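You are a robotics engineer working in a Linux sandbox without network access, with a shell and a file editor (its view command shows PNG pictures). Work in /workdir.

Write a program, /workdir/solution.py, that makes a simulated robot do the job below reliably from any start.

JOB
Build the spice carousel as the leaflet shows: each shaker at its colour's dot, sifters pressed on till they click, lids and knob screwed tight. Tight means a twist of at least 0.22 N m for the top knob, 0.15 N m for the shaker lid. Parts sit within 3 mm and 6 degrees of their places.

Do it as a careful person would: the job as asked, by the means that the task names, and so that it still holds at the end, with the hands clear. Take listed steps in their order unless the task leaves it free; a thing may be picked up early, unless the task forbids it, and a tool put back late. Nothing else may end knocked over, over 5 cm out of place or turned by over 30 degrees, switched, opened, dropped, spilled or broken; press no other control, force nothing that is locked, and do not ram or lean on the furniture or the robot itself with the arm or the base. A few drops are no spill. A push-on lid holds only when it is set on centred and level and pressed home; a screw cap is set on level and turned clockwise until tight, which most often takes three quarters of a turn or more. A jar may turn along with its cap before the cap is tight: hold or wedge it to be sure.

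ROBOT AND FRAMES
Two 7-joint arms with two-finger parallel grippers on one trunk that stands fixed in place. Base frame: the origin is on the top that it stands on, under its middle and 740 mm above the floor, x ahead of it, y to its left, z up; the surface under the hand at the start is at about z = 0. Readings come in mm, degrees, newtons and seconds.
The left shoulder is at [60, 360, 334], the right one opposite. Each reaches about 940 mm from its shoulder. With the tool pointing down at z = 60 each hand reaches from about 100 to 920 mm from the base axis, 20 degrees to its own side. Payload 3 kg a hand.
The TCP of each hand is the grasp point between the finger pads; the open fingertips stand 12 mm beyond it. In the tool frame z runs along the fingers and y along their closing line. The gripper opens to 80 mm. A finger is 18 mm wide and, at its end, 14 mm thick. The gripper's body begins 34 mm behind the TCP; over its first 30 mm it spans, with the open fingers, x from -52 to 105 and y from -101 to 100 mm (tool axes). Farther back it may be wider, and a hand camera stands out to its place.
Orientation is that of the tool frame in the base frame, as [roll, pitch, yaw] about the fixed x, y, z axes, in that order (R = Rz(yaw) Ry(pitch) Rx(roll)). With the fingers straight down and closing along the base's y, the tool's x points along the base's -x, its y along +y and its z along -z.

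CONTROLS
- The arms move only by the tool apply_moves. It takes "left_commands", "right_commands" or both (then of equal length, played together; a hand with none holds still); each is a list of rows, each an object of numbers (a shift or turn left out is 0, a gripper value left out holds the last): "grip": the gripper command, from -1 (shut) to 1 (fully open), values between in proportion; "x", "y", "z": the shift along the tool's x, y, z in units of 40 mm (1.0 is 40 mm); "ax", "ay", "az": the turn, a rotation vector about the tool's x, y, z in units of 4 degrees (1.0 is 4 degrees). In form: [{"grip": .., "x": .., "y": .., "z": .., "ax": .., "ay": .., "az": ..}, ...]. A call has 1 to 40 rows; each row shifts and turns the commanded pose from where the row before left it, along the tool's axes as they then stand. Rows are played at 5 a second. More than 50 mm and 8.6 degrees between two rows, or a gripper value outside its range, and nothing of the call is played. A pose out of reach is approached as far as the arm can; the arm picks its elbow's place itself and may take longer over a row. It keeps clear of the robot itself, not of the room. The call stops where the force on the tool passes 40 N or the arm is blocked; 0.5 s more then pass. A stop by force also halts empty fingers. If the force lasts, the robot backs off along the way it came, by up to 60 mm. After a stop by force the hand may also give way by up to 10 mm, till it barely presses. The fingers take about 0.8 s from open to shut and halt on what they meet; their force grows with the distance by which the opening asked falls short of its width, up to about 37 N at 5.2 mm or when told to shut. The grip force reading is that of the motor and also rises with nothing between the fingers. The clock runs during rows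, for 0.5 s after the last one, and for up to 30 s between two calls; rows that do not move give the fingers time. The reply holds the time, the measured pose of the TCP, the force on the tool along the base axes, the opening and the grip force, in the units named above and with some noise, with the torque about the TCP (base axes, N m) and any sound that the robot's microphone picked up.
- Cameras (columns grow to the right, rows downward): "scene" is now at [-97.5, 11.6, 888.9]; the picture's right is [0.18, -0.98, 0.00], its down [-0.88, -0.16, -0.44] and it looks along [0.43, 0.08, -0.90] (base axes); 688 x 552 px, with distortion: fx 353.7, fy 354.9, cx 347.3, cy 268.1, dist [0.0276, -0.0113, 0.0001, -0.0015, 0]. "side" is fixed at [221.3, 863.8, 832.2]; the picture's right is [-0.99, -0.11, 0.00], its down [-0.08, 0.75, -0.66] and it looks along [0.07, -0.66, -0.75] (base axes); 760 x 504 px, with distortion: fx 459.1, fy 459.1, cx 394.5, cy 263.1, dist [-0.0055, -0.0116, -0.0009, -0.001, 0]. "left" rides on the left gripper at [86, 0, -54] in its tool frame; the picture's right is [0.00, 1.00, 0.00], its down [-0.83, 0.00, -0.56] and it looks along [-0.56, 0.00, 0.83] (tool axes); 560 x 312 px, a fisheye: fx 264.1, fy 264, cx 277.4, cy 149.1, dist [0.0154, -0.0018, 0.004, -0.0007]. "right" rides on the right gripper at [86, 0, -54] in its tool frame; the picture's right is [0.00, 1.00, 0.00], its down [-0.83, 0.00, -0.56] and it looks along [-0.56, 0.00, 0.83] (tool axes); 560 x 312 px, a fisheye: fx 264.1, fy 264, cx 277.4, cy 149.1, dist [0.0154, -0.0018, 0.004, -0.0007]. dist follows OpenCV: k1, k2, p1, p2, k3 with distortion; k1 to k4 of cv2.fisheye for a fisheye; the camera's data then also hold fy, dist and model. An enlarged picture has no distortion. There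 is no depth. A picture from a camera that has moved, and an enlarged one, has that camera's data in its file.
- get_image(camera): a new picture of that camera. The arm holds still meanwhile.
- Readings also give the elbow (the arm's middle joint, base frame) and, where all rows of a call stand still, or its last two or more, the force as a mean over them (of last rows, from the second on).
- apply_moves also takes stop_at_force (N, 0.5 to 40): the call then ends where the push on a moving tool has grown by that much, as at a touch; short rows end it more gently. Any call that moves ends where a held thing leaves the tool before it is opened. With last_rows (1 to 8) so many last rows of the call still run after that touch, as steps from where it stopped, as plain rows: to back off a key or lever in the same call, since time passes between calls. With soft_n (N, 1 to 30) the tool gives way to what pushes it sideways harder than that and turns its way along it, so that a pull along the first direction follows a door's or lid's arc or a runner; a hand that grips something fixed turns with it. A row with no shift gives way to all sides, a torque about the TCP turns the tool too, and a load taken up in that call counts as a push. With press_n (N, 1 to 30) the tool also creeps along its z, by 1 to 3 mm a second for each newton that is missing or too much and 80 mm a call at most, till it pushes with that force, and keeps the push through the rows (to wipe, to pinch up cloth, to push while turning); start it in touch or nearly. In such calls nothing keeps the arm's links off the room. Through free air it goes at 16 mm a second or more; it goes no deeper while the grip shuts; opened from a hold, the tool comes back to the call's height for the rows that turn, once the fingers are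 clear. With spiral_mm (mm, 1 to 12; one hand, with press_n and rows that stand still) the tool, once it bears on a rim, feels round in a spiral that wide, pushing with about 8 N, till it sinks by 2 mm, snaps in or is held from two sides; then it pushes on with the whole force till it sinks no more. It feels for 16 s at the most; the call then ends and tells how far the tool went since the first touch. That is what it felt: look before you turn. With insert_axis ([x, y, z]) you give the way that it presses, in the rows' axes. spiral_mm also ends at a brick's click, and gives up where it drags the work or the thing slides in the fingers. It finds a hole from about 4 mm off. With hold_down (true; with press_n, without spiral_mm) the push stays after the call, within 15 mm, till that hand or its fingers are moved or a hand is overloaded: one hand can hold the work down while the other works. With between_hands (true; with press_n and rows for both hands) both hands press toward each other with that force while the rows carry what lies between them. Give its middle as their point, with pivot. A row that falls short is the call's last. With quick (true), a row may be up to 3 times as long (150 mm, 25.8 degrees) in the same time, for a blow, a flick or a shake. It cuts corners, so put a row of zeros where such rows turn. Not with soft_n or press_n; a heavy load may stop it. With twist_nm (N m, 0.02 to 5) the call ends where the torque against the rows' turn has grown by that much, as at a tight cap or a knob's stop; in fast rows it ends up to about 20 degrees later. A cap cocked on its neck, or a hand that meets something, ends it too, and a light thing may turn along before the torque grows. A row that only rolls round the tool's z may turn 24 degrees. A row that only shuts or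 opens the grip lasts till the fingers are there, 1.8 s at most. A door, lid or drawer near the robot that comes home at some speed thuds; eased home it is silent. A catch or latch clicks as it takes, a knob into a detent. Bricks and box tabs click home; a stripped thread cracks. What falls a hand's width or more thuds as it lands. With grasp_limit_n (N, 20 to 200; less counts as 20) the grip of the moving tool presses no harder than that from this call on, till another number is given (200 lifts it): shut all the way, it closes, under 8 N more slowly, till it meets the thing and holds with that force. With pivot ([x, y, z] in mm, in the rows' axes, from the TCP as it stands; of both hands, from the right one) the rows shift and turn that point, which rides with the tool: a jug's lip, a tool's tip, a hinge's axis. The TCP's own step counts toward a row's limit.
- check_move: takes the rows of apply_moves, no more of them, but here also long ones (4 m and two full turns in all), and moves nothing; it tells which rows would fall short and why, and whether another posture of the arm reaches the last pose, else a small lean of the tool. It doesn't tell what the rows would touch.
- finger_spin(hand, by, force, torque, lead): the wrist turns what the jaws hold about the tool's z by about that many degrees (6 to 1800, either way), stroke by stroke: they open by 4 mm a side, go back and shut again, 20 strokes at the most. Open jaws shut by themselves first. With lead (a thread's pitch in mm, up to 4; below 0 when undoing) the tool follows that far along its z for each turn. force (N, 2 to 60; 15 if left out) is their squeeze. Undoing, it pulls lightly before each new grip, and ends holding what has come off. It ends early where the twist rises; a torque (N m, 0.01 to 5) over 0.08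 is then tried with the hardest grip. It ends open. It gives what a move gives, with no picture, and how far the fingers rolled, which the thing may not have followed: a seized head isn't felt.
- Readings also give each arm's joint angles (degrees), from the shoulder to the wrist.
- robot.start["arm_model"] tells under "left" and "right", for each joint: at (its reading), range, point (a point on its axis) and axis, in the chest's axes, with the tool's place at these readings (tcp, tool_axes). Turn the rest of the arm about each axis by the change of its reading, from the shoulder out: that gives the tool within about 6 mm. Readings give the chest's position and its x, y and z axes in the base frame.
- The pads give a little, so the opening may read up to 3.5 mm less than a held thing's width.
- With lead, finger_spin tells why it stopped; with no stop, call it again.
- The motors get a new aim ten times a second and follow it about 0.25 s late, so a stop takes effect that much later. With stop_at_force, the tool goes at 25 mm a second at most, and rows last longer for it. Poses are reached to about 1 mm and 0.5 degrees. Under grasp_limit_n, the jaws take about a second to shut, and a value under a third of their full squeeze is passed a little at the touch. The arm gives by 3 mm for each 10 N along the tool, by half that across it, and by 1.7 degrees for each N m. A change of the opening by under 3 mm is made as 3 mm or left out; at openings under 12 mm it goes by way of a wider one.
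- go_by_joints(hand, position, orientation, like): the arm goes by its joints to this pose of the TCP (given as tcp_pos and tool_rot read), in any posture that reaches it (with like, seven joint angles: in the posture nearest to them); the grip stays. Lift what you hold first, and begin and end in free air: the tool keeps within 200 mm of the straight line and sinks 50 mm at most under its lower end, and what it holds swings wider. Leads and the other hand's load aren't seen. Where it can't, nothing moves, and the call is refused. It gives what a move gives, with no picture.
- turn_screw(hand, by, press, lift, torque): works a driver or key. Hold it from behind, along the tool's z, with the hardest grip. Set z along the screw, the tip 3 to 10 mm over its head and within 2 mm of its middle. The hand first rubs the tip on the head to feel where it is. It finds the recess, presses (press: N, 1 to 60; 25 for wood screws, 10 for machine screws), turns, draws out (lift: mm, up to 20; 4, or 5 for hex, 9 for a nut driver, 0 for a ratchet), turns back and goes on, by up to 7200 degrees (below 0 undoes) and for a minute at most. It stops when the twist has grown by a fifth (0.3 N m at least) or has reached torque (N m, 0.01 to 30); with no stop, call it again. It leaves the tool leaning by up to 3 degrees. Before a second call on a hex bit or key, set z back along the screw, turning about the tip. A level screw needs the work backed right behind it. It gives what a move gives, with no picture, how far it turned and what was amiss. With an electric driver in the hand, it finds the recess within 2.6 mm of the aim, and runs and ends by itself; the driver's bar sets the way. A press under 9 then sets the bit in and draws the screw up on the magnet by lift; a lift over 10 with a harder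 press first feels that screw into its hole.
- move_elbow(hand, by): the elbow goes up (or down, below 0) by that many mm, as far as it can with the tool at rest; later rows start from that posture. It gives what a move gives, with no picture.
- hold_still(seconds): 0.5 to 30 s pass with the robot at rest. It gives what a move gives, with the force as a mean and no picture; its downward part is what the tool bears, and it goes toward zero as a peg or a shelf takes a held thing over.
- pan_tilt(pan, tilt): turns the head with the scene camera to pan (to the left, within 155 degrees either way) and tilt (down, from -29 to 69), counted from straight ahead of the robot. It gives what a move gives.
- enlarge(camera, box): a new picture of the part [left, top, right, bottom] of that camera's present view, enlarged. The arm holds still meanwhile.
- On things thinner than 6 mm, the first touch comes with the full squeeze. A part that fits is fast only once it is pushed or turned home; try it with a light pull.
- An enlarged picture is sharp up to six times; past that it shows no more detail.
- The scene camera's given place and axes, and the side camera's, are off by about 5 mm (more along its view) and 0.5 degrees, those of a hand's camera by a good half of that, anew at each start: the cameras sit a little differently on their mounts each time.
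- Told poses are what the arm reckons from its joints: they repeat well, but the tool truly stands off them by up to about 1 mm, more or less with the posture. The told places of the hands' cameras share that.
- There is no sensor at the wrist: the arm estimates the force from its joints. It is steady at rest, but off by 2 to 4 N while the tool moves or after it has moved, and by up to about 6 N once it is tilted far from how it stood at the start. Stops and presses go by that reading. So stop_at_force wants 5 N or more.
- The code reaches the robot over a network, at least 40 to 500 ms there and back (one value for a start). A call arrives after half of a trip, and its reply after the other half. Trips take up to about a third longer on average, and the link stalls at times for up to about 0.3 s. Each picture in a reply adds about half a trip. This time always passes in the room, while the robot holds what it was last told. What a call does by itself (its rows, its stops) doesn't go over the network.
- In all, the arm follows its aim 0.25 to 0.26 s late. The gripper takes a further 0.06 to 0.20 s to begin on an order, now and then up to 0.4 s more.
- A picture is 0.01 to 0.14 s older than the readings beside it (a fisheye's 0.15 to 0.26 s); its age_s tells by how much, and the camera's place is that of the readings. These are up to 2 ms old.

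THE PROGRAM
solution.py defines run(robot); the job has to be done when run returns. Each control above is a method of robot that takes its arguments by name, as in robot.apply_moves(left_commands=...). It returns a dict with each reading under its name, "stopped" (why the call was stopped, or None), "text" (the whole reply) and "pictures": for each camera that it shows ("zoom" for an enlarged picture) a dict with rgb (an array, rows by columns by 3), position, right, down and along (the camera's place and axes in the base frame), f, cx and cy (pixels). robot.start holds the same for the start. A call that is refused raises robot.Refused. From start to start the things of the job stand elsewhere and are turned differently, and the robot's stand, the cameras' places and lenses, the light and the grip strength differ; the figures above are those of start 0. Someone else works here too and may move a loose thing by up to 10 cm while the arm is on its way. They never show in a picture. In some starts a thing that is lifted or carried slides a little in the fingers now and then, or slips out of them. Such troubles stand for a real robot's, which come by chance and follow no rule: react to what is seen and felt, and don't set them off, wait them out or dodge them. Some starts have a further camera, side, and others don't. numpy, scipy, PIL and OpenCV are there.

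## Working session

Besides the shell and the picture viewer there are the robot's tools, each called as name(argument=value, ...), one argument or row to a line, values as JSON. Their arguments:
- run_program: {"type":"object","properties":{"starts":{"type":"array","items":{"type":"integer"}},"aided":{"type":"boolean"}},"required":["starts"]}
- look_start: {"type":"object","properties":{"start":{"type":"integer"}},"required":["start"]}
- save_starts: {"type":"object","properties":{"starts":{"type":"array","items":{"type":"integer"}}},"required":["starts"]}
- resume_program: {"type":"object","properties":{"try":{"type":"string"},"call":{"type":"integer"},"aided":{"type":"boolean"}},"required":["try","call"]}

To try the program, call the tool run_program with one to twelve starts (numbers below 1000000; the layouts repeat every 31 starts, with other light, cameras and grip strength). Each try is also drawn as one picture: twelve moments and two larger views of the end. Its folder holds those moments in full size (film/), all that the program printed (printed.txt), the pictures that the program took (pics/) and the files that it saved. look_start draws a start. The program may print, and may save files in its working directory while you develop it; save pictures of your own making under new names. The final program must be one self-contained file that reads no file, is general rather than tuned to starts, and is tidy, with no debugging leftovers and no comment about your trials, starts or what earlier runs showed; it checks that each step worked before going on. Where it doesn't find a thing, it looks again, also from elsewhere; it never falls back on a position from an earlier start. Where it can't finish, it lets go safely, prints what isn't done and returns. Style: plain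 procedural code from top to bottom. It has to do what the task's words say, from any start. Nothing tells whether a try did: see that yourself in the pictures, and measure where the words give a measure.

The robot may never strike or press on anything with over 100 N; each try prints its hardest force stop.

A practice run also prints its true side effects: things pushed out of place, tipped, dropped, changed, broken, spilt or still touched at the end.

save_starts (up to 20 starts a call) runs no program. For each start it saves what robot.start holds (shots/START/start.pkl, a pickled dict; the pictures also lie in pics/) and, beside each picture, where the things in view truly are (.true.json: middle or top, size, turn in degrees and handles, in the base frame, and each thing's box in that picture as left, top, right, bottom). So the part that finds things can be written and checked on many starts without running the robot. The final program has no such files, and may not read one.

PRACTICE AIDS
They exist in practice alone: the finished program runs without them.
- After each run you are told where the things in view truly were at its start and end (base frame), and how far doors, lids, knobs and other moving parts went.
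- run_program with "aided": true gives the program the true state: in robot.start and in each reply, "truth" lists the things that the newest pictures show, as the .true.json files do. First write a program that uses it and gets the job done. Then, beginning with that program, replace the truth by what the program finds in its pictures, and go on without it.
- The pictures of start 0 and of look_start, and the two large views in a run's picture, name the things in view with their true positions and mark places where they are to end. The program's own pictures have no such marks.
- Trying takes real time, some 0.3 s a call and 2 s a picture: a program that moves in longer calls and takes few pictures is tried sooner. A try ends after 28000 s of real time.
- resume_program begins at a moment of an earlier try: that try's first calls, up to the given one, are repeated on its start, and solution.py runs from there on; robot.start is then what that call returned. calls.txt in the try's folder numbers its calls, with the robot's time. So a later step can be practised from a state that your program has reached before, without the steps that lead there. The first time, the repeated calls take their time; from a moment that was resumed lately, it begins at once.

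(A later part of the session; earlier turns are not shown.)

```bash
cd /workdir && cat src/p5*
```

```text
# ---------------------------------------------------------------- planning

@functools.cache
def hand_points(gap):
    """Points all over the hand, in the tool frame."""
    pieces = []
    for low, high in hand_boxes(gap):
        steps = [np.linspace(start, end, int(abs(end - start) / 13) + 2) for start, end in zip(low, high)]
        grid = np.stack(np.meshgrid(*steps), -1).reshape(-1, 3)
        pieces.append(grid[np.any(np.isclose(grid, low) | np.isclose(grid, high), 1)])
    return np.vstack(pieces)


@functools.cache
def part_points(kind):
    """Points on a part's sides and underside, in its own frame."""
    pieces = []
    for half, radius, bottom, top in BODY[kind]:
        rim = outline(half, radius, int(radius / 2) + 6)[0]
        pieces += [rim + [0, 0, height] for height in np.linspace(bottom, top, int((top - bottom) / 15) + 2)]
        pieces += [rim * share + [0, 0, bottom] for share in np.arange(0, 1, 14 / (half + radius))]
    return np.vstack(pieces)


def other_hand(hand):
    return HANDS[hand == 'left']


def obstacles(hand, near, *ignored):
    """The room, the other arm and the things round a point, or all things if that is None."""
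    around = [thing for thing in things if not any(thing is other for other in ignored)
              and (near is None or apart(place_of(thing), near) < 230 + RADIUS[thing['kind']])]
    return solids_of(around) + room + hands[other_hand(hand)]['parked']


def clearance(hand, joints, points, solids):
    """The least room that the forearm and these points of the tool have in a posture."""
    pose, bones, _ = forward(hand, joints)
    arm = np.vstack([np.linspace(bones[3], bones[4], 6), carry(pose, [0, 0, -215])])
    away = distance(np.vstack([arm, carry(pose, points)]), solids)
    return min(away[:7].min() - 62, away[7:].min(), carry(pose, points[points[:, 2] < -30])[:, 2].min())


def is_barred(hand, pose):
    """Whether the hand has just failed to get to a pose like this one."""
    return any(hand == other and length(pose[:3, 3] - barred[:3, 3]) < 45
               and abs(wrap(heading_of(pose) - heading_of(barred))) < 40 for other, barred in bot['barred'])


def ease(hand, poses, points, solids, floor=0.0):
    """The least room that the arm and these points of the tool have in the poses.

    A joint near its limit counts as little room. The search ends once it is under the floor.
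    """
    joints, least = None, 40.0
    for pose in poses:
        joints, spare = posture(hand, pose, joints)
        least = min(least, -1 if is_barred(hand, pose) else 2.5 * (spare - 2))
        if least > floor:
            least = min(least, clearance(hand, joints, points, solids))
        if least <= floor:
            break
    return least


def hands_for(point):
    """The hands that may reach a point, the better placed one first."""
    def awkwardness(hand):
        return abs(apart(point, hands[hand]['shoulder']) - 540) - 110 * (bot.get('working') == hand)

    return sorted((hand for hand in HANDS if apart(point, hands[hand]['shoulder']) < 940), key=awkwardness)


def opening(kind):
    return GRIP[kind][1] + 13


def level_of(pose):
    """The height of what a part stands on; the table's, unless it plainly stands higher."""
    return pose[2, 3] * (pose[2, 3] > 10)


def grasps(hand, thing, lean):
    """(ease, tool pose) for taking a thing with this lean, the best first.

    The fingertips' lowest corner stays above the table, and does not reach past the thing's middle.
    """
    kind, slant = thing['kind'], np.radians(abs(lean))
    below, ahead = 12 * np.cos(slant) + 9.5 * np.sin(slant), 12 * np.sin(slant) - 9.5 * np.cos(slant)
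    height = level_of(thing['pose']) + max(GRIP[kind][0], below + 1.3 + SHOULDER * (kind == 'shaker'))
    short = np.sign(lean) * max(ahead + 2, 0)
    solids, points, ways = obstacles(hand, place_of(thing), thing), hand_points(opening(kind)), []
    swing = bearing(place_of(thing) - hands[hand]['shoulder'])
    for heading in bearing(thing['pose'][:3, 0]) + np.arange(0, 360, 10):
        pose = hand_pose([*place_of(thing)[:2], height] + short * towards(heading), heading, lean)
        worth = ease(hand, [pose], points, solids)
        if worth > 0:
            loaded = np.vstack([points, carry(inverse(pose) @ thing['pose'], part_points(kind))])
            out = pose @ shift(z=-70)
            worth = min(worth, ease(hand, [pose @ shift(z=-30), out, shift(z=50) @ out], loaded, solids))
        if worth > 0:
            ways.append((min(worth, 14) - abs(wrap(heading - swing - 180)) / 300, pose))
    return sorted(ways, key=lambda way: -way[0])


def seat_on(mate, kind, pocket=None):
    """The place of a part of this kind on the fitted part that bears it."""
    offset = shift(z=FIT[kind]['seat'])
    if pocket is not None:
        offset = turn(z=72 * pocket) @ shift(POCKET_RADIUS) @ offset
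    return dict(FIT[kind], mate=mate, offset=offset)


def spot_at(point):
    """A place on the table, in the form of a seat."""
    return dict(mate=None, offset=shift(*point[:2]), meets=0, rests=0, leans=ANY_LEAN)


def seat_pose(seat):
    return seat['mate']['pose'] @ seat['offset'] if seat['mate'] else seat['offset']


def over_seat(grip, seat, angle, height):
    """The tool's pose with the part this high over the seat, turned by the angle."""
    return shift(z=height) @ seat_pose(seat) @ turn(z=angle) @ inverse(grip)


def lowest_pose(kind, grip, seat, angle):
    """The tool's pose with the part on the seat, or as near to that as the rod allows."""
    pose = over_seat(grip, seat, angle, 0)
    if seat['mate'] and kind in ('ring', 'rack'):
        pose[2, 3] = LOWEST_OVER_ROD
    return pose


def hover_height(seat):
    """How far above its seat a part is held for the last look."""
    return max(seat['meets'] + 40, 128 - seat_pose(seat)[2, 3])


def blind_heading(hand, point):
    """The heading over a point that lies beyond both ends of the wrist's roll."""
    arm = hands[hand]
    return bearing(point - arm['shoulder']) + np.sign(arm['axes'][6, 2]) * arm['limits'][6].mean()


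def hooking(grip, seat, angle):
    """Tool poses that slip a sifter over a mouth: tilted, it catches behind the rim, and is then levelled."""
    height = seat['meets'] - 3.2
    level = over_seat(grip, seat, angle, height)
    side = towards(heading_of(level))
    rim = carry(seat_pose(seat), [0, 0, height]) + 15 * side
    steps = [(3.5, 6, 12)] * 2 + [(3.5, 0, 12)] * 2 + [(-3, 0, slant) for slant in (12, 12, 12, 10, 8, 6, 4, 2, 0, 0)]
    return [nudged(level, rim, np.r_[out * side + [0, 0, up], slant * np.cross([0, 0, 1], side)])
            for out, up, slant in steps + [(0, -1, 0)]]


def placing_ease(hand, thing, grip, seat, angle):
    """The room that a hand has for setting a part on a seat, turned by the angle."""
    kind, goal = thing['kind'], seat_pose(seat)[:3, 3]
    beneath = [part for part in fitted() if seat['mate'] and apart(place_of(part), goal) < 10]
    points, lowest = hand_points(opening(kind)), lowest_pose(kind, grip, seat, angle)
    if not seat['mate']:
        points = np.vstack([points, carry(grip, part_points(kind))])
    poses = [lowest, shift(z=30) @ lowest, over_seat(grip, seat, angle, hover_height(seat))]
    if seat['mate'] and kind == 'sifter':
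        poses.append(hooking(grip, seat, angle)[4])
    return min(ease(hand, poses, points, obstacles(hand, goal, thing, *beneath)), 14)


def best_placing(hand, thing, grip, seat):
    """(ease, angle, free turn from there) of the best way to set a held part on a seat."""
    kind, goal = thing['kind'], seat_pose(seat)
    angles = np.arange(0, -360, -90 if seat['mate'] and kind == 'shaker' else -10)
    eases, ways = [placing_ease(hand, thing, grip, seat, angle) for angle in angles], []
    for index, angle in enumerate(angles):
        worth, stroke = eases[index], 0
        if 'pitch' in seat:
            while stroke < seat['stroke'] and eases[(index + stroke // 10 + 1) % 36] > 3:
                stroke += 10
            worth = (min(worth, 3) + 7 * stroke / seat['stroke']) * (stroke >= 30 and worth > 3)
        if kind == 'rack' and worth > 8:
            worth += abs(wrap(bearing(goal[:3, 0]) + angle - blind_heading('right', goal[:3, 3]), 72)) / 2
        ways.append((worth, angle, stroke))
    return max(ways)


def plan_carry(thing, seats):
    """(hand, grasp, seat) by which a thing best gets to one of the seats, or None."""
    best = (1.5, None)
    for lean in seats[0]['leans'] if seats else ():
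        for hand in hands_for(place_of(thing)):
            ways = grasps(hand, thing, lean)[:12 if thing['kind'] == 'shaker' else 1]
            for seat, (worth, grasp) in itertools.product(seats, ways):
                if worth > best[0]:
                    worth = min(worth, best_placing(hand, thing, inverse(grasp) @ thing['pose'], seat)[0])
                if worth > best[0]:
                    best = (worth, (hand, grasp, seat))
                if best[0] > 7.5:
                    return best[1]
    return best[1]


def berth(kind):
    """How far from the carousel's axis a loose part has to stand."""
    return RADIUS[kind] + (RADIUS['foot'] + 20 if kind in ('ring', 'rack') else RADIUS['rack'] + 32)


def is_in_the_way(thing):
    """Whether a loose part stands where the carousel is to be, or would be hemmed in by it."""
    spare = apart(place_of(thing), bot['site']) - berth(thing['kind'])
    if spare < -4 or spare > 120 or thing['kind'] in ('ring', 'rack'):
        return spare < -4
    room.append(solid(shift(*bot['site']), (0, 0, 0), (0, 0, 125), RADIUS['rack']))
    free = any(worth > 6 for lean in ANY_LEAN for hand in hands_for(place_of(thing))
               for worth, _ in grasps(hand, thing, lean))
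    room.pop()
    return not free


def free_spots(thing, hand):
    """Places where a thing can be put down out of the way and taken up again by this hand with ease."""
    kind, places = thing['kind'], bot['table']['places']
    fixed = distance(places + [0, 0, 100], room) - RADIUS[kind]
    space = distance(places + [0, 0, 5], solids_of(other for other in things if other is not thing) + room) - RADIUS[kind]
    lacks = [abs(apart(places, hands[hand]['shoulder']) - 520) - 110, 70 - space, (130 - fixed) / 2]
    cost = apart(places, place_of(thing)) + 4 * np.maximum(lacks, 0).sum(0)
    fit = (bot['table']['bare'] > RADIUS[kind]) & (space > 25) & (apart(places, place_of(thing)) > 50)
    if kind != 'foot':
        fit &= apart(places, bot['site']) > berth(kind) + 15
    spots = []
    while fit.any() and len(spots) < 12:
        spot = places[np.where(fit, cost, np.inf).argmin()]
        fit &= apart(places, spot) > 90
        spots.append(spot_at(spot))
    return spots


def choose_site(foot):
    """Where to build: in reach of both hands, clear of the room, with the fewest things to move."""
    places = np.vstack([place_of(foot), bot['table']['places']])
    left, right = (apart(places, hands[hand]['shoulder']) for hand in HANDS)
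    lack = np.max([325 - left, left - 620, 460 - right, right - 650, 195 - distance(places + [0, 0, 130], room),
                   0 * left], 0)
    cost = lack / 5 + (apart(places, place_of(foot)) > 0) + abs(right - 560) / 300
    for thing in loose():
        if thing is not foot:
            cost += apart(places, place_of(thing)) < berth(thing['kind'])
    return places[cost.argmin()] * [1, 1, 0]


def polar(hand, pose):
    """A tool pose as reach and swing from the shoulder, height, roll and lean."""
    way = pose[:3, 3] - hands[hand]['shoulder']
    roll = wrap(heading_of(pose) - bearing(way) - 180)
    joint = np.sign(hands[hand]['axes'][6, 2]) * posture(hand, pose)[0][6]
    return np.array([length(way[:2]), bearing(way), pose[2, 3], joint + wrap(roll - joint), lean_of(pose)])


def route(hand, goal, gap):
    """A way to the goal, clear of all that is known: the pose to rise to, and those to swing through."""
    start, load = hands[hand]['aim'], hands[hand]['load']
    points = hand_points(round(gap))
    if load:
        points = np.vstack([points, carry(load['grip'], part_points(load['thing']['kind']))])
    solids = obstacles(hand, None, load and load['thing'])
    ends = np.array([polar(hand, start), polar(hand, goal)])
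    safe = HEIGHT['shaker'] + 22 + max(pose[2, 3] - carry(pose, points)[:, 2].min() for pose in (start, goal))
    enough = min(20, *(ease(hand, [pose], points, solids, -50) - 1.5 for pose in (start, goal)))
    best = (min(enough, 1), None)
    for rise, bulge in itertools.product((0, 40, 80, 130, 200), (0, -60, 60, -130, 130)):
        high = ends.copy()
        high[:, 2] = np.maximum(ends[:, 2], safe + rise)
        hops, stations = max(int(abs(ends[1, 1] - ends[0, 1]) / 60) + 1, 3 if bulge else 1), []
        for share in np.linspace(0, 1, hops + 1)[1:]:
            reach, swing, height, roll, lean = high[0] + share * (high[1] - high[0])
            spot = hands[hand]['shoulder'] + (reach + bulge * np.sin(np.pi * share)) * towards(swing)
            stations.append(hand_pose([*spot[:2], height], swing + 180 + roll, lean))
        top, stations[-1] = (shift(z=up) @ pose for up, pose in zip(high[:, 2] - ends[:, 2], (start, goal)))
        upright_ways = [shift(z=up) @ pose for pose, height in zip((start, goal), high[:, 2] - ends[:, 2])
                        for up in np.arange(35, height, 35)]
        worth = ease(hand, upright_ways + stations, points, solids, best[0])
        postures = [posture(hand, top, joints_of(hand))[0]] + [posture(hand, pose)[0] for pose in stations]
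        for before, after in zip(postures, postures[1:]):
            for joints in np.linspace(before, after, int(np.max(abs(after - before) / [4, 4, 4, 4, 8, 8, 10])) + 2):
                if worth > best[0]:
                    worth = min(worth, clearance(hand, joints, points, solids))
        if worth > best[0]:
            best = (worth, (top, stations))
        if worth >= enough:
            break
    if best[1] is None:
        raise Setback('no clear way for the %s hand' % hand)
    return best[1]


def view_pose(point, aside=0, only=None, leans=(-25, -8, -42, 10)):
    """A hand and a pose of it from which its camera looks down on a point of the table."""
    point = np.array([*point[:2], 25.0])
    for lean, hand in itertools.product(leans, only or hands_for(point)):
        solids = obstacles(hand, None)
        for extra in (0, 30, -30, 60, -60, 90, -90, 135, -135, 180):
            heading = bearing(point - hands[hand]['shoulder']) + 180 + aside + extra
            eye = point + 330 * unit(towards(heading) * np.tan(np.radians(lean + 28)) + [0, 0, 1])
            pose = hand_pose(eye - carry(hand_pose((0, 0, 0), heading, lean), CAMERA_PLACE), heading, lean)
            sight = distance(np.linspace(point, eye, 24), room + hands[other_hand(hand)]['parked'])
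            if sight.min() > min(sight[0], 25) / 3 and ease(hand, [pose], hand_points(60), solids, 25) > 25:
                return hand, pose
    return None, None
```

```bash
cd /workdir && cat src/p6*
```

```text
# ---------------------------------------------------------------- going about and looking

def has_lost(hand):
    load = hands[hand]['load']
    return load and gap_of(hand) < GRIP[load['thing']['kind']][1] - 5


def check_load(hand):
    if has_lost(hand):
        raise Setback('the %s has slipped out of the fingers' % hands[hand]['load']['thing']['kind'])


def check_move_done(hand):
    check_load(hand)
    if bot['stopped']:
        raise Setback('the %s hand was %s' % (hand, bot['stopped']))


def go(hand, poses, gap=None, **options):
    """A move through free air."""
    move(hand, poses, gap, **options)
    check_move_done(hand)
    if poses and length(tool(hand)[:3, 3] - poses[-1][:3, 3]) > 7:
        bot['barred'].append((hand, poses[-1]))
        raise Setback('the %s hand has not got where it should' % hand)


def settle_at(hand, pose):
    """Corrects what a long move has left of an error."""
    for _ in range(3):
        if length(tool(hand)[:3, 3] - pose[:3, 3]) > 0.7:
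            go(hand, [pose], rest=2)


def swing_to(hand, pose):
    """Goes to a pose by the joints, which keeps the elbow where the plans reckon with it.

    Where the robot refuses that, the way is halved, down to steps short enough for plain rows.
    """
    joints, step = posture(hand, pose)[0], inverse(tool(hand)) @ pose
    angles = Rotation.from_matrix(pose[:3, :3]).as_euler('xyz', degrees=True)
    try:
        call('go_by_joints', hand=hand, position=pose[:3, 3].tolist(), orientation=angles.tolist(), like=joints.tolist())
        note_aim(hand, pose)
    except bot['robot'].Refused:
        if length(step[:3, 3]) < 120 and length(rotation_vector(step)) < 45:
            move(hand, [pose], stride=36)
        else:
            swing_to(hand, forward(hand, (joints_of(hand) + joints) / 2)[0])
            swing_to(hand, pose)
    check_move_done(hand)


def cross_to(hand, goal, gap):
    """Takes a hand up, across and down to a pose."""
    top, stations = route(hand, goal, max(gap or 0, gap_of(hand)))
    stride = 36 if hands[hand]['load'] else 48
    if top[2, 3] > hands[hand]['aim'][2, 3] + 3:
        go(hand, [top], stride=stride)
    for station in stations:
        swing_to(hand, station)
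    go(hand, [goal], gap, stride=stride, rest=2)


def park(hand):
    goal = hand_pose(*PARK[hand])
    if length(tool(hand)[:3, 3] - goal[:3, 3]) > 15:
        if not room:
            go(hand, [shift(z=goal[2, 3] - tool(hand)[2, 3]) @ tool(hand)])
        cross_to(hand, goal, 80)


def travel(hand, goal, gap=None):
    """Takes a hand to a pose in free air, with the other one out of the way."""
    park(other_hand(hand))
    bot['working'] = hand
    step = inverse(hands[hand]['aim']) @ goal
    try:
        if length(step[:2, 3]) < 20 and length(rotation_vector(step)) < 8:
            go(hand, [goal], gap, stride=36, rest=2)
        else:
            cross_to(hand, goal, gap)
    except Setback:
        if not has_lost(hand):
            bot['barred'].append((hand, goal))
        raise
    if length(tool(hand)[:3, 3] - goal[:3, 3]) > 2:
        settle_at(hand, goal)


def look_round(point, aside=0, only=None):
    """Looks at the table round a point with a hand's camera."""
    hand, pose = view_pose(point, aside, only)
    if hand:
        travel(hand, pose, 80)
        take_in(snap(hand, [*point[:2], 25], 175))


def park_both():
    for hand in HANDS:
        park(hand)


def look_from_head():
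    park_both()
    for x, y in itertools.product((190, 520), (-380, -50, 280, 610)):
        take_in(scene_snap((x, y, 0), 230))


def search(found, hints):
    """Looks at the hinted places and then all over the table, from two sides, till found() holds."""
    table = bot['table']
    grid = [np.array([x, y, 0]) for x in np.linspace(130, table['back'] - 140, 3)
            for y in np.linspace(table['right'] + 110, table['left'] - 130, 6)]
    grid.sort(key=lambda place: apart(hints, place).min())
    for aside in (0, 100):
        for index, place in enumerate(list(hints) + grid):
            if found():
                return
            if index == len(hints) + 2:
                look_from_head()
            if not found():
                look_round(place, aside)
    if not found():
        raise Setback('a part is nowhere to be seen')


def confirm(thing, only=None):
    """Looks at a loose thing from near by. Gives it as it now stands, or None if it is not there."""
    for aside in (0, 100):
        began = bot['time_s']
        look_round(place_of(thing), aside, only)
        same = [other for other in loose(thing['kind'])
                if other['seen'] > began and apart(place_of(other), place_of(thing)) < 30]
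        if same:
            return min(same, key=lambda other: apart(place_of(other), place_of(thing)))
        if not any(other is thing for other in things):
            return None
    forget(thing)
    return None


def screens_round(hand, thing, some):
    """What may hide a thing from a hand's camera: the room, the hand's load and these things."""
    load = hands[hand]['load']
    screens = solids_of(other for other in some if other is not thing and other is not (load and load['thing'])
                        and apart(place_of(other), place_of(thing)) < 200)
    if load:
        screens += part_solids(load['thing']['kind'], tool(hand) @ load['grip'])
    return screens + room[2:]


def locate(hand, thing, reach, swing=0):
    """A close look at an upright thing near its known pose: its pose and how well that agrees."""
    kind = thing['kind']
    bot['picture'] = snap(hand, carry(thing['pose'], [0, 0, 0.7 * RIMS[kind][0][1]]),
                          1.15 * max(RADIUS[kind], 0.55 * RIMS[kind][0][1]) + reach)
    if thing['fitted']:
        screens = screens_round(hand, thing, loose()), solids_of(part for part in fitted() if part is not thing)
    else:
        screens = screens_round(hand, thing, things), ()
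    return match_standing(bot['picture'], kind, thing['pose'], reach, swing, *screens)


def viewpoints(point, **options):
    """Takes a hand to one side of a point after the other, and yields the hand each time."""
    for aside in (0, 70, -70, 140):
        hand, pose = view_pose(point, aside, **options)
        if hand:
            travel(hand, pose, 80)
            yield hand


def name_spice(shaker):
    """Reads a shaker's label from the side; None if that cannot be done where it stands."""
    for hand in viewpoints(place_of(shaker), leans=(10, 0, -8)):
        pose, worth = locate(hand, shaker, 10, 6)
        spice = worth > 0.5 and read_label(bot['picture'], pose, screens_round(hand, shaker, things))
        if spice:
            return spice
    return None


def views_round(hand, mark):
    """Poses from which a hand's camera sees a part from several sides and distances."""
    arm, top = hands[hand], top_of(mark['kind'], mark['pose'])
    middle = bearing(top - arm['shoulder']) + 180 + np.sign(arm['axes'][6, 2]) * arm['limits'][6].mean() / 2
    solids, views = obstacles(hand, None), []
    for roll, lean, height, aside in ((60, 0, 150, 20), (60, -15, 70, -20), (10, -15, 150, 0), (0, 0, 70, 20),
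                                      (-50, -15, 100, -20), (-100, 0, 70, 0), (-100, -15, 150, -30)):
        poses = [hand_pose(top + [0, 0, height + extra] + aside * towards(middle + roll + 90), middle + roll, lean)
                 for extra in (0, 40, 80)]
        views += [pose for pose in poses if ease(hand, [pose], hand_points(80), solids, 15) > 15][:1]
    return views


def calibrate(hand):
    """Finds how the hand's camera sits on its mount, from several views of one part."""
    marks = sorted((thing for thing in loose() if thing['kind'] in ('ring', 'sifter', 'lid', 'knob')),
                   key=lambda thing: abs(apart(place_of(thing), hands[hand]['shoulder']) - 500)
                   + 60 * (thing['kind'] in ('lid', 'knob')) + 90 * (7 - len(views_round(hand, thing))))
    mark = marks and confirm(marks[bot['attempt'] % len(marks)], [hand])
    if not mark:
        raise Setback('no part to check the camera on')
    top, views = top_of(mark['kind'], mark['pose']) * [0, 0, 1], []
    for pose in views_round(hand, mark):
        travel(hand, pose)
        seen, worth = locate(hand, mark, 8)
        if worth > 0.55:
            views.append((bot['picture'], carry(inverse(bot['picture']['camera']), seen[:3, 3] + top)))

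    def misfit(values):
        errors = [values[:3] / 3, values[3:6] / 0.5, values[8:] / 1.0]
        for picture, seen in views:
            error = carry(inverse(mounted_camera(picture['tool'], picture['told'], values[:6])), values[6:] + top) - seen
            depth = error @ unit(seen)
            errors += [(error - depth * unit(seen)) / 0.12, [depth]]
        return np.concatenate(errors)

    fit = least_squares(misfit, np.r_[np.zeros(6), place_of(mark)])
    if len(views) < 5 or np.abs(fit.fun).max() > 6:
        raise Setback('the views of the %s do not agree' % mark['kind'])
    hands[hand]['mount'] = fit.x[:6]
    look_round(place_of(mark), 0, [hand])


def correct_head(overview, from_head):
    """Finds the head camera's error from parts that the hands have seen too, and takes it out."""
    eye = overview['camera'][:3, 3]
    pairs = [(top_of(old['kind'], old['pose']), top_of(new['kind'], new['pose']))
             for old in from_head for new in loose(old['kind'])
             if new['seen'] > old['seen'] and apart(place_of(old), place_of(new)) < 28]

    def error_of(values):
        return shift(*(eye + values[:3])) @ turn(*values[3:]) @ shift(*-eye)

    def corrected(point, error):
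        origin, end = carry(error, eye), carry(error, point)
        return origin + (end - origin) * (point[2] - origin[2]) / (end[2] - origin[2])

    def misfit(values):
        errors = [(corrected(old, error_of(values)) - new)[:2] / 1.5 for old, new in pairs]
        return np.concatenate([values[:3] / 6, values[3:] / 0.5] + errors)

    bot['head_error'] = error_of(least_squares(misfit, np.zeros(6), loss='soft_l1').x)
    for old in from_head:
        top = top_of(old['kind'], old['pose'])
        old['pose'] = shift(*(corrected(top, bot['head_error']) - top)) @ old['pose']
    map_room(dict(overview, camera=bot['head_error'] @ overview['camera']))


def find_all():
    """Looks for the parts that the robot itself hides from its head."""
    eye = np.array(bot['robot'].start['pictures']['scene']['position'])
    hints = [np.array([110.0, 0, 0])]
    for hand in HANDS:
        shoulder = hands[hand]['shoulder']
        hints.append(shoulder * [1, 1, 0] + 230 * towards(bearing(shoulder - eye) / 2))
    search(lambda: all(len(loose(kind)) >= count for kind, count in COUNT.items()), hints)


def survey():
    """Maps the room and the parts, and finds the cameras' errors. Tells whether that worked."""
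    if not persist(park_both):
        return False
    overview = scene_snap((450, 130, 0), 640)
    map_room(overview)
    look_from_head()
    from_head = list(things)
    if not all(persist(calibrate, hand) for hand in HANDS):
        return False
    correct_head(overview, from_head)
    return persist(find_all)
```

```bash
cd /workdir && cat src/p7* src/p8*
```

```text
# ---------------------------------------------------------------- handling parts

def fit_in_hand(picture, kind, pose, reach):
    """A held part's pose in a picture, free to have slid and swung between the fingers."""
    axes, middle = picture['tool'][:3, :3].T, picture['tool'][:3, 3]
    for swings in (np.arange(-28, 29, 4), np.arange(-3, 4, 1.5))[reach < 5:]:
        edges = edges_in_view(picture, kind, pose)
        if len(edges[0]) < 12:
            return pose, 0.0
        poses = [nudged(pose, middle, np.r_[0, 0, 0, swing * axes[1]]) for swing in sorted(swings, key=abs)]
        pose, step = coarse_match(picture, edges, poses, axes[[0, 2]], reach)
        reach = 2 * step
    freedom = [np.r_[3 * axes[0], 0, 0, 0], np.r_[0.3 * axes[1], 0, 0, 0], np.r_[2 * axes[2], 0, 0, 0],
               np.r_[0, 0, 0, 3 * axes[1]]]
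    if SYMMETRY[kind]:
        freedom += [np.r_[0, 0, 0, 3 * pose[:3, 2]], np.r_[0, 0, 0, 0.5 * axes[0]]]
    pose = refine([(picture, edges)], pose, freedom, 0.5)
    return pose, agreement(picture, pose, edges)


def snap_load(hand, kind, pose):
    height = RIMS[kind][0][1]
    return snap(hand, carry(pose, [0, 0, height / 2]), 1.15 * max(RADIUS[kind], height / 2) + 8)


def look_in_hand(hand):
    """Measures anew how the part sits in the fingers, against the look that it had when taken.

    Tells whether it could be made out.
    """
    load = hands[hand]['load']
    kind, pose = load['thing']['kind'], tool(hand) @ load['grip'] @ inverse(load['bias'])
    picture = snap_load(hand, kind, pose)
    seen, worth = fit_in_hand(picture, kind, pose, 2)
    if worth < 0.88 * load['worth']:
        seen, worth = max((seen, worth), fit_in_hand(picture, kind, pose, 12), key=lambda fit: fit[1])
    if worth > 0.6 * load['worth']:
        load['grip'] = inverse(tool(hand)) @ seen @ load['bias']
    return worth > 0.6 * load['worth']


def take(hand, thing, grasp):
    """Grips a loose thing and notes how it sits in the fingers. One that lies on a seat may be askew."""
    kind, pose, level = thing['kind'], thing['pose'], level_of(thing['pose'])
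    travel(hand, grasp @ shift(z=-70), opening(kind))
    if not level:
        pose, worth = locate(hand, thing, 8, SYMMETRY[kind] / 8)
        if worth < 0.5 or apart(pose[:3, 3], place_of(thing)) > 7:
            lose_sight_of(thing)
            raise Setback('the %s is no longer where it was' % kind)
        pose[2, 3] = 0
        grasp, thing['pose'] = shift(*(pose[:2, 3] - place_of(thing)[:2])) @ grasp, pose
    go(hand, [grasp @ shift(z=grasp[2, 3] - level - HEIGHT[kind] - 22)])
    go(hand, [grasp], stop_at_force=10, rest=1)
    go(hand, [], 0)
    if abs(gap_of(hand) - GRIP[kind][1]) > 3.5:
        raise Setback('the fingers have missed the %s' % kind)
    across = unit(tool(hand)[:3, 1] * [1, 1, 0])
    pose = shift(*across * (across @ (tool(hand)[:3, 3] - pose[:3, 3]))) @ pose
    seen, worth = fit_in_hand(snap_load(hand, kind, pose), kind, pose, 8 if level else 3)
    if SYMMETRY[kind]:
        pose = pose @ turn(z=bearing((inverse(pose) @ seen)[:3, 0]))
    if level:
        pose = seen
    elif apart(top_of(kind, seen), top_of(kind, pose)) > 1:
        pose = shift(*(top_of(kind, seen) - top_of(kind, pose))[:2]) @ pose
    hands[hand]['load'] = dict(thing=thing, grip=inverse(tool(hand)) @ pose, bias=inverse(seen) @ pose, worth=worth)


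def lift(hand):
    """Raises the gripped part straight off the table or out of a seat, then backs away along the fingers."""
    rise = 26 if level_of(hands[hand]['load']['thing']['pose']) else 6
    go(hand, [shift(z=rise) @ tool(hand), shift(z=rise) @ tool(hand) @ shift(z=rise - 70)], stride=20)


def let_go(hand, rise=65):
    """Opens the fingers where they stand and draws the hand up."""
    thing, grip = hands[hand]['load']['thing'], hands[hand]['load']['grip']
    thing['pose'], hands[hand]['load'] = upright(tool(hand) @ grip), None
    move(hand, [], opening(thing['kind']))
    go(hand, [shift(z=rise) @ tool(hand)], stride=24, rest=2)


def put_down(hand, spot):
    """Sets the held part down on a spot of the table."""
    load = hands[hand]['load']
    worth, angle, _ = best_placing(hand, load['thing'], load['grip'], spot)
    if worth <= 0:
        raise Setback('no room to set the %s down' % load['thing']['kind'])
    travel(hand, over_seat(load['grip'], spot, angle, hover_height(spot)))
    sure = look_in_hand(hand)
    go(hand, [over_seat(load['grip'], spot, angle, 8 if sure else 25)], stride=24, rest=2)
    move(hand, [over_seat(load['grip'], spot, angle, -2 if sure else -20)], stride=3, stop_at_force=7)
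    check_load(hand)
    let_go(hand)
    load['thing']['pose'][2, 3] = 0


def follow_carousel(hand, reach=8):
    """Looks where the carousel stands now and moves what is known of its parts along.

    Tells whether it was there.
    """
    base = base_part()
    pose, worth = locate(hand, base, reach, min(reach, SYMMETRY[base['kind']] / 2))
    if worth > 0.42:
        pose[2, 3] = base['pose'][2, 3]
        change = upright(pose @ inverse(base['pose']))
        for part in fitted():
            part['pose'] = change @ part['pose']
    return worth > 0.42


def height_over(hand, seat):
    """How far the held part is above its seat."""
    return (tool(hand) @ hands[hand]['load']['grip'])[2, 3] - seat_pose(seat)[2, 3]


def tilt_in(hand):
    """How far the held part is off level."""
    return tilt_of(tool(hand) @ hands[hand]['load']['grip'])


def downwards(hand):
    return -tool(hand)[2, :3]


def sight_seat(hand, kind, mate):
    """Looks, from over the seat, where the part that bears it stands now."""
    if kind != 'rack' and not follow_carousel(hand):
        raise Setback('the carousel is not where it was')
    if mate['kind'] not in ('foot', 'rack'):
        pose, worth = locate(hand, mate, 4, SYMMETRY[mate['kind']] / 15)
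        if worth < 0.42:
            raise Setback('the %s is not where it was' % mate['kind'])
        mate['pose'] = pose


def close_in(hand, seat, angle, height):
    """Measures the grip anew and, if the hand then has room, brings the part to this height over its seat."""
    load = hands[hand]['load']
    if not look_in_hand(hand):
        raise Setback('the %s does not sit in the fingers as it should' % load['thing']['kind'])
    roomy = placing_ease(hand, load['thing'], load['grip'], seat, angle) > 0
    if roomy:
        go(hand, [over_seat(load['grip'], seat, angle, height)], stride=24, rest=2)
    return roomy


def bring(hand, seat):
    """Lifts the gripped part and sets it on its seat, or over the rod. Tells how far the hand can turn it there."""
    load = hands[hand]['load']
    kind = load['thing']['kind']
    lift(hand)
    for attempt in range(4):
        worth, angle, stroke = best_placing(hand, load['thing'], load['grip'], seat)
        if worth <= 0:
            raise Setback('no room to set the %s on its place' % kind)
        travel(hand, over_seat(load['grip'], seat, angle, hover_height(seat)))
        sight_seat(hand, kind, seat['mate'])
        if (close_in(hand, seat, angle, seat['meets'] + 12) and close_in(hand, seat, angle, seat['meets'] + 4)
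                and lower_onto(hand, seat, angle, attempt or kind != 'shaker')):
            return stroke
        go(hand, [shift(z=hover_height(seat) - height_over(hand, seat)) @ tool(hand)], stride=15)
    raise Setback('the %s will not go onto its place' % kind)


def lower_onto(hand, seat, angle, feel):
    """Lowers the held part till it touches and, with feel, finds the way in. Tells whether it is down."""
    load = hands[hand]['load']
    kind = load['thing']['kind']
    if kind == 'sifter':
        return hook_on(hand, seat, angle)
    goal = lowest_pose(kind, load['grip'], seat, angle)
    if kind not in ('ring', 'rack'):
        goal = shift(z=seat['rests'] - 2) @ goal
    move(hand, [goal], stride=3, stop_at_force=7)
    check_load(hand)
    if feel and height_over(hand, seat) > seat['rests'] + 2:
        move(hand, [], rest=5, press_n=8, spiral_mm=3, insert_axis=downwards(hand).tolist())
        check_load(hand)
        if height_over(hand, seat) < seat['meets'] - 2:
            move(hand, [shift(z=goal[2, 3] - tool(hand)[2, 3]) @ tool(hand)], stop_at_force=8)
    return height_over(hand, seat) < seat['rests'] + 2


def clicked():
    return 'snap' in bot['heard'] or 'click' in bot['heard']


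def hook_on(hand, seat, angle):
    """Slips the held sifter over its shaker's mouth. Tells whether it is down and level."""
    load, bot['heard'] = hands[hand]['load'], ''
    move(hand, hooking(load['grip'], seat, angle), stride=3, rest=1)
    check_load(hand)
    return clicked() or look_in_hand(hand) and height_over(hand, seat) < seat['rests'] + 2 and tilt_in(hand) < 4


def press_sifter(hand, seat):
    """Lets the sifter go and presses it with the shut fingertips till it clicks."""
    let_go(hand, 28)
    slant = lean_of(tool(hand))
    touch = hand_pose(carry(seat_pose(seat), [0, 0, HEIGHT['sifter'] + 5]), heading_of(tool(hand)), slant)
    touch = touch @ shift(-9 * np.sign(slant), 0, -12)
    go(hand, [shift(z=6) @ touch], 0, rest=4)
    idle, step = push_of(hand), rows_through(np.eye(4), [shift(*1.4 * downwards(hand))], 40)
    move(hand, [touch], rest=1, stride=4)
    for _ in range(14):
        if clicked() or bot['stopped'] or push_of(hand) - idle > 30:
            break
        call('apply_moves', **{hand + '_commands': step})
    hands[hand]['aim'] = tool(hand)
    move(hand, [shift(z=20) @ tool(hand)], stride=10)
    go(hand, [shift(z=40) @ tool(hand)], opening('sifter'), rest=2)


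def swing_round(hand, centre, angle, sink=0.0, **options):
    """Turns the tool about the vertical through a point, anticlockwise, sinking as it goes."""
    start, count = hands[hand]['aim'], int(abs(angle) / 8.2) + 1
    return move(hand, [shift(z=-sink * share) @ spun(start, centre, angle * share)
                       for share in np.linspace(0, 1, count + 1)[1:]], **options)


def twist(hand, asked):
    """The torque against a clockwise turn, by the reading and by the wrist's lag behind the asked heading."""
    reading = -np.array(bot[hand + '_moment']) @ tool(hand)[:3, 2]
    return (reading + wrap(heading_of(tool(hand)) - asked) / WRIST_GIVE) / 2


def tighten(hand, centre, asked, angle, torque):
    """Turns clockwise in small steps, pushing so that the carousel stays. Tells whether the twist was reached."""
    idle, twists = push_of(hand), []
    for turned in range(3, int(angle) + 1, 3):
        if swing_round(hand, centre, -3, np.clip((idle + 8 - push_of(hand)) * ARM_GIVE, 0, 1)):
            break
        twists.append(twist(hand, asked - turned))
        if len(twists) > 2 and np.mean(twists[-3:]) > torque:
            move(hand, [shift(z=max(push_of(hand) - idle, 0) * ARM_GIVE) @ hands[hand]['aim']])
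            return True
    return False


def grip_anew(hand, kind, centre, pose):
    """Opens the fingers, turns the hand back to the pose and shuts them again."""
    load, hands[hand]['load'] = hands[hand]['load'], None
    move(hand, [], opening(kind))
    swing_round(hand, centre, (heading_of(pose) - heading_of(tool(hand)) + 20) % 360 - 20, rest=2)
    settle_at(hand, pose)
    go(hand, [], 0)
    if abs(gap_of(hand) - GRIP[kind][1]) > 3.5:
        raise Setback('the fingers have missed the %s' % kind)
    hands[hand]['load'] = load


def screw_down(hand, seat, stroke, free):
    """Turns the held knob or lid clockwise, stroke by stroke. Tells after how many degrees it was tight, or None.

    For the first degrees the thread runs free; the twist felt there is the measure for the rest.
    """
    load, start, idle = hands[hand]['load'], tool(hand), [0.1]
    kind, centre = load['thing']['kind'], (start @ load['grip'])[:3, 3]
    for turned in range(0, int(free) + 720, stroke):
        if turned:
            grip_anew(hand, kind, centre, shift(z=tool(hand)[2, 3] - start[2, 3]) @ start)
        quick, asked = np.clip(free - turned, 0, stroke), heading_of(tool(hand))
        move(hand, [shift(z=-1.5) @ hands[hand]['aim']])
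        if quick and swing_round(hand, centre, -quick, seat['pitch'] * quick / 360, rest=1, twist_nm=0.7):
            free = 0
            continue
        if quick:
            idle.append(twist(hand, asked - quick))
        if tighten(hand, centre, asked - quick, stroke - quick, seat['torque'] + np.median(idle)):
            return turned + stroke
        if height_over(hand, seat) < -4:
            break
    return None


# ---------------------------------------------------------------- the job

def recover():
    """Frees the hands after a setback: what is still held is put down, and they rise."""
    for hand in HANDS:
        load = hands[hand]['load']
        hands[hand]['aim'] = tool(hand)
        if has_lost(hand):
            load['thing']['pose'] = upright(tool(hand) @ load['grip'])
            lose_sight_of(load['thing'])
            hands[hand]['load'] = load = None
        if load:
            spots = (spot for spot in free_spots(load['thing'], hand)
                     if best_placing(hand, load['thing'], load['grip'], spot)[0] > 3)
            spot = next(spots, None)
            if not spot:
                raise Setback('no free spot for the %s' % load['thing']['kind'])
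            put_down(hand, spot)
        elif tool(hand)[2, 3] < 200:
            move(hand, [], min(max(gap_of(hand) + 13, 40), 80))
            move(hand, [tool(hand) @ shift(z=-50)], stride=20)


def persist(step, *arguments):
    """Carries out a step, and after a setback frees the hands and tries again. Tells whether it worked."""
    bot['barred'] = []
    for attempt in range(12):
        try:
            if attempt:
                recover()
            if attempt == 7:
                bot['barred'] = []
            bot['attempt'] = attempt
            step(*arguments)
            return True
        except (Setback, bot['robot'].Refused) as setback:
            print('%.0f s: %s' % (bot['time_s'], setback))
    return False


def fresh(kind, key):
    """The loose part of this kind that the key ranks first, just seen from near by."""
    for _ in range(4):
        search(lambda: loose(kind), [bot.get('last seen', place_of(things[0]))])
        thing = min(loose(kind), key=key)
        bot['last seen'] = place_of(thing)
        if level_of(thing['pose']) or (thing := confirm(thing)):
            return thing
    raise Setback('the %s cannot be made out' % kind)


def carry_to(thing, spots):
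    """Takes a thing to one of the spots. Tells whether there was a way."""
    plan = plan_carry(thing, spots)
    if plan:
        hand, grasp, spot = plan
        take(hand, thing, grasp)
        lift(hand)
        put_down(hand, spot)
    return bool(plan)


def set_aside(thing):
    """Moves a thing to where it is out of the way and easier to take or, if it is hemmed in, a neighbour."""
    for other in sorted(loose(), key=lambda other: apart(place_of(other), place_of(thing))):
        if (apart(place_of(other), place_of(thing)) < 110 + RADIUS[other['kind']]
                and carry_to(other, free_spots(other, 'left' if place_of(other)[1] > 60 else 'right'))):
            return
    raise Setback('no way to take the %s' % thing['kind'])


def stand_foot():
    """The foot is stood where both hands can work on it, with nothing in the way."""
    if bot['site'] is None:
        bot['site'] = choose_site(fresh('foot', lambda thing: thing['blur']))
    for _ in range(14):
        look_round(bot['site'])
        crowd = [thing for thing in loose() if thing['kind'] != 'foot' and is_in_the_way(thing)]
        if crowd:
            thing = confirm(max(crowd, key=lambda thing: HEIGHT[thing['kind']]))
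            if thing:
                set_aside(thing)
        else:
            foot = fresh('foot', lambda thing: thing['blur'])
            if apart(place_of(foot), bot['site']) < 8:
                foot.update(fitted=True, pose=shift(*place_of(foot)[:2]))
                return
            if not carry_to(foot, [spot_at(bot['site'])]):
                set_aside(foot)
    raise Setback('the place for the carousel is not clear yet')


def look_at_seats(picture, kind):
    """Notes a part that has come to lie on a seat: as fitted if sliding down the rod is all it needs."""
    things[:] = [thing for thing in things if thing['fitted'] or not level_of(thing['pose'])]
    stacked = kind in ('ring', 'rack', 'sleeve')
    for seat in open_seats(kind):
        best = (0.5, None)
        for height in (0,) if stacked else (seat['rests'], seat['meets']):
            guess = shift(z=height) @ seat_pose(seat)
            pose, worth = match_standing(picture, kind, guess, 4, SYMMETRY[kind] / 2, solids_of(fitted()))
            if worth > best[0] and looks_like(picture, LOOKS[kind][:1], guess, table_colour(picture)):
                best = (worth + 0.1, shift(*guess[:3, 3] - pose[:3, 3]) @ pose)
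        if best[1] is not None:
            things.append(dict(kind=kind, pose=best[1], fitted=stacked, mate=seat['mate'], blur=0, seen=bot['time_s']))


def find_carousel():
    """Looks where the carousel stands, what lies on its seats and which pocket has which dot."""
    for hand in viewpoints(place_of(base_part())):
        base = base_part()
        found = follow_carousel(hand, 25) or follow_carousel(hand, 110)
        if found and base['kind'] == 'rack' and not fitted('shaker'):
            found = base['pockets'] = read_dots(bot['picture'], base['pose'], screens_round(hand, base, things))
        if found or due()[0] == 'rack':
            look_at_seats(bot['picture'], due()[0])
        if found:
            base['fitted'] = len(fitted()) > 1 or apart(place_of(base), bot['site']) < 15
            return
    raise Setback('the carousel cannot be made out')


def open_seats(kind):
    """The seats that wait for a part of this kind."""
    if kind == 'shaker':
        rack, taken = base_part(), [shaker['spice'] for shaker in fitted('shaker')]
        return [dict(seat_on(rack, kind, pocket), spice=name) for name, pocket in rack['pockets'].items()
                if name not in taken]
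    return [seat_on(mate, kind) for mate in fitted(FIT[kind]['on'])
            if not any(part['mate'] is mate for part in fitted(kind))]


def check_seated(hand, thing, seat, sure=False):
    """Looks whether a part sits on its seat, as a click or a twist may have made sure, and notes it as fitted."""
    kind, goal = thing['kind'], seat_pose(seat)
    thing['pose'] = goal
    pose, worth = locate(hand, thing, 4, {'rack': 36, 'shaker': 6}.get(kind, 0))
    seated = worth > 0.42 and apart(pose[:3, 3], goal[:3, 3]) < 3.5 and abs(pose[2, 3] - goal[2, 3]) < 2.3
    if not (seated or sure):
        lose_sight_of(thing)
        raise Setback('the %s does not sit on its place' % kind)
    if seated:
        thing['pose'] = shift(z=goal[2, 3] - pose[2, 3]) @ pose
    thing.update(fitted=True, mate=seat['mate'], spice=seat.get('spice'))


def next_part(kind):
    """A loose part of this kind and the plan to take it to its seat; one that is badly placed is first moved."""
    for _ in range(3):
        thing = fresh(kind, lambda thing: apart(place_of(thing), bot['site']))
        spice = name_spice(thing) if kind == 'shaker' else None
        seats = [seat for seat in open_seats(kind) if seat.get('spice') == spice]
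        plan = plan_carry(thing, [seat for seat in seats if apart(seat_pose(seat)[:3, 3], place_of(thing)) < 10] or seats)
        if plan:
            return thing, *plan
        set_aside(thing)
    raise Setback('no way to bring the %s to its place' % kind)


def fit_stacked(thing, hand, grasp, seat):
    """Puts the ring, rack or sleeve over the rod, or a shaker into its pocket."""
    if thing['kind'] == 'rack':
        grip = inverse(grasp) @ thing['pose']
        travel(hand, shift(z=100) @ lowest_pose('rack', grip, seat, best_placing(hand, thing, grip, seat)[1]))
        if not follow_carousel(hand):
            raise Setback('the foot is not where it was')
    take(hand, thing, grasp)
    bring(hand, seat)
    let_go(hand)
    check_seated(hand, thing, seat)


def fit_sifter(thing, hand, grasp, seat):
    take(hand, thing, grasp)
    bring(hand, seat)
    press_sifter(hand, seat)
    check_seated(hand, thing, seat, clicked())


def fit_screwed(thing, hand, grasp, seat):
    """Screws the knob or a lid tight. One that sits on its thread already is not lifted off."""
    grip, on_seat = inverse(grasp) @ thing['pose'], level_of(thing['pose'])
    if on_seat:
        _, angle, stroke = best_placing(hand, thing, grip, seat)
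        grasp = over_seat(grip, seat, angle, on_seat - seat_pose(seat)[2, 3])
    take(hand, thing, grasp)
    if on_seat and height_over(hand, seat) < seat['rests'] + 2.5 and tilt_in(hand) < 6:
        free = max(height_over(hand, seat) - 1.5, 0) * 360 / seat['pitch']
    else:
        stroke, free = bring(hand, seat), seat['thread'] - 15
    turned = screw_down(hand, seat, stroke, free)
    if turned and thing['kind'] == 'lid':
        swing_round(hand, seat_pose(seat)[:3, 3], 5.5)
    let_go(hand)
    if not turned:
        raise Setback('the %s has not become tight' % thing['kind'])
    check_seated(hand, thing, seat, turned > seat['thread'] - 60)


def advance():
    """Does the leaflet's next step."""
    if fitted() and (bot['attempt'] or due()[0] == 'shaker' and not fitted('shaker')):
        find_carousel()
    if fitted():
        kind = due()[0]
        fit = fit_screwed if 'pitch' in FIT[kind] else fit_sifter if kind == 'sifter' else fit_stacked
        fit(*next_part(kind))
    else:
        stand_foot()


def withdraw():
    recover()
    park_both()


def run(robot):
    set_up(robot)
    if survey():
        while due() and persist(advance):
            pass
    if not persist(withdraw):
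        for hand in HANDS:
            if hands[hand]['load']:
                move(hand, [shift(z=-tool(hand)[2, 3]) @ tool(hand)], stride=5, stop_at_force=6)
                move(hand, [], 80)
                move(hand, [shift(z=100) @ tool(hand)], stride=20)
    for kind in due():
        print('not done: %d x %s' % (COUNT[kind] - len(fitted(kind)), kind))
```

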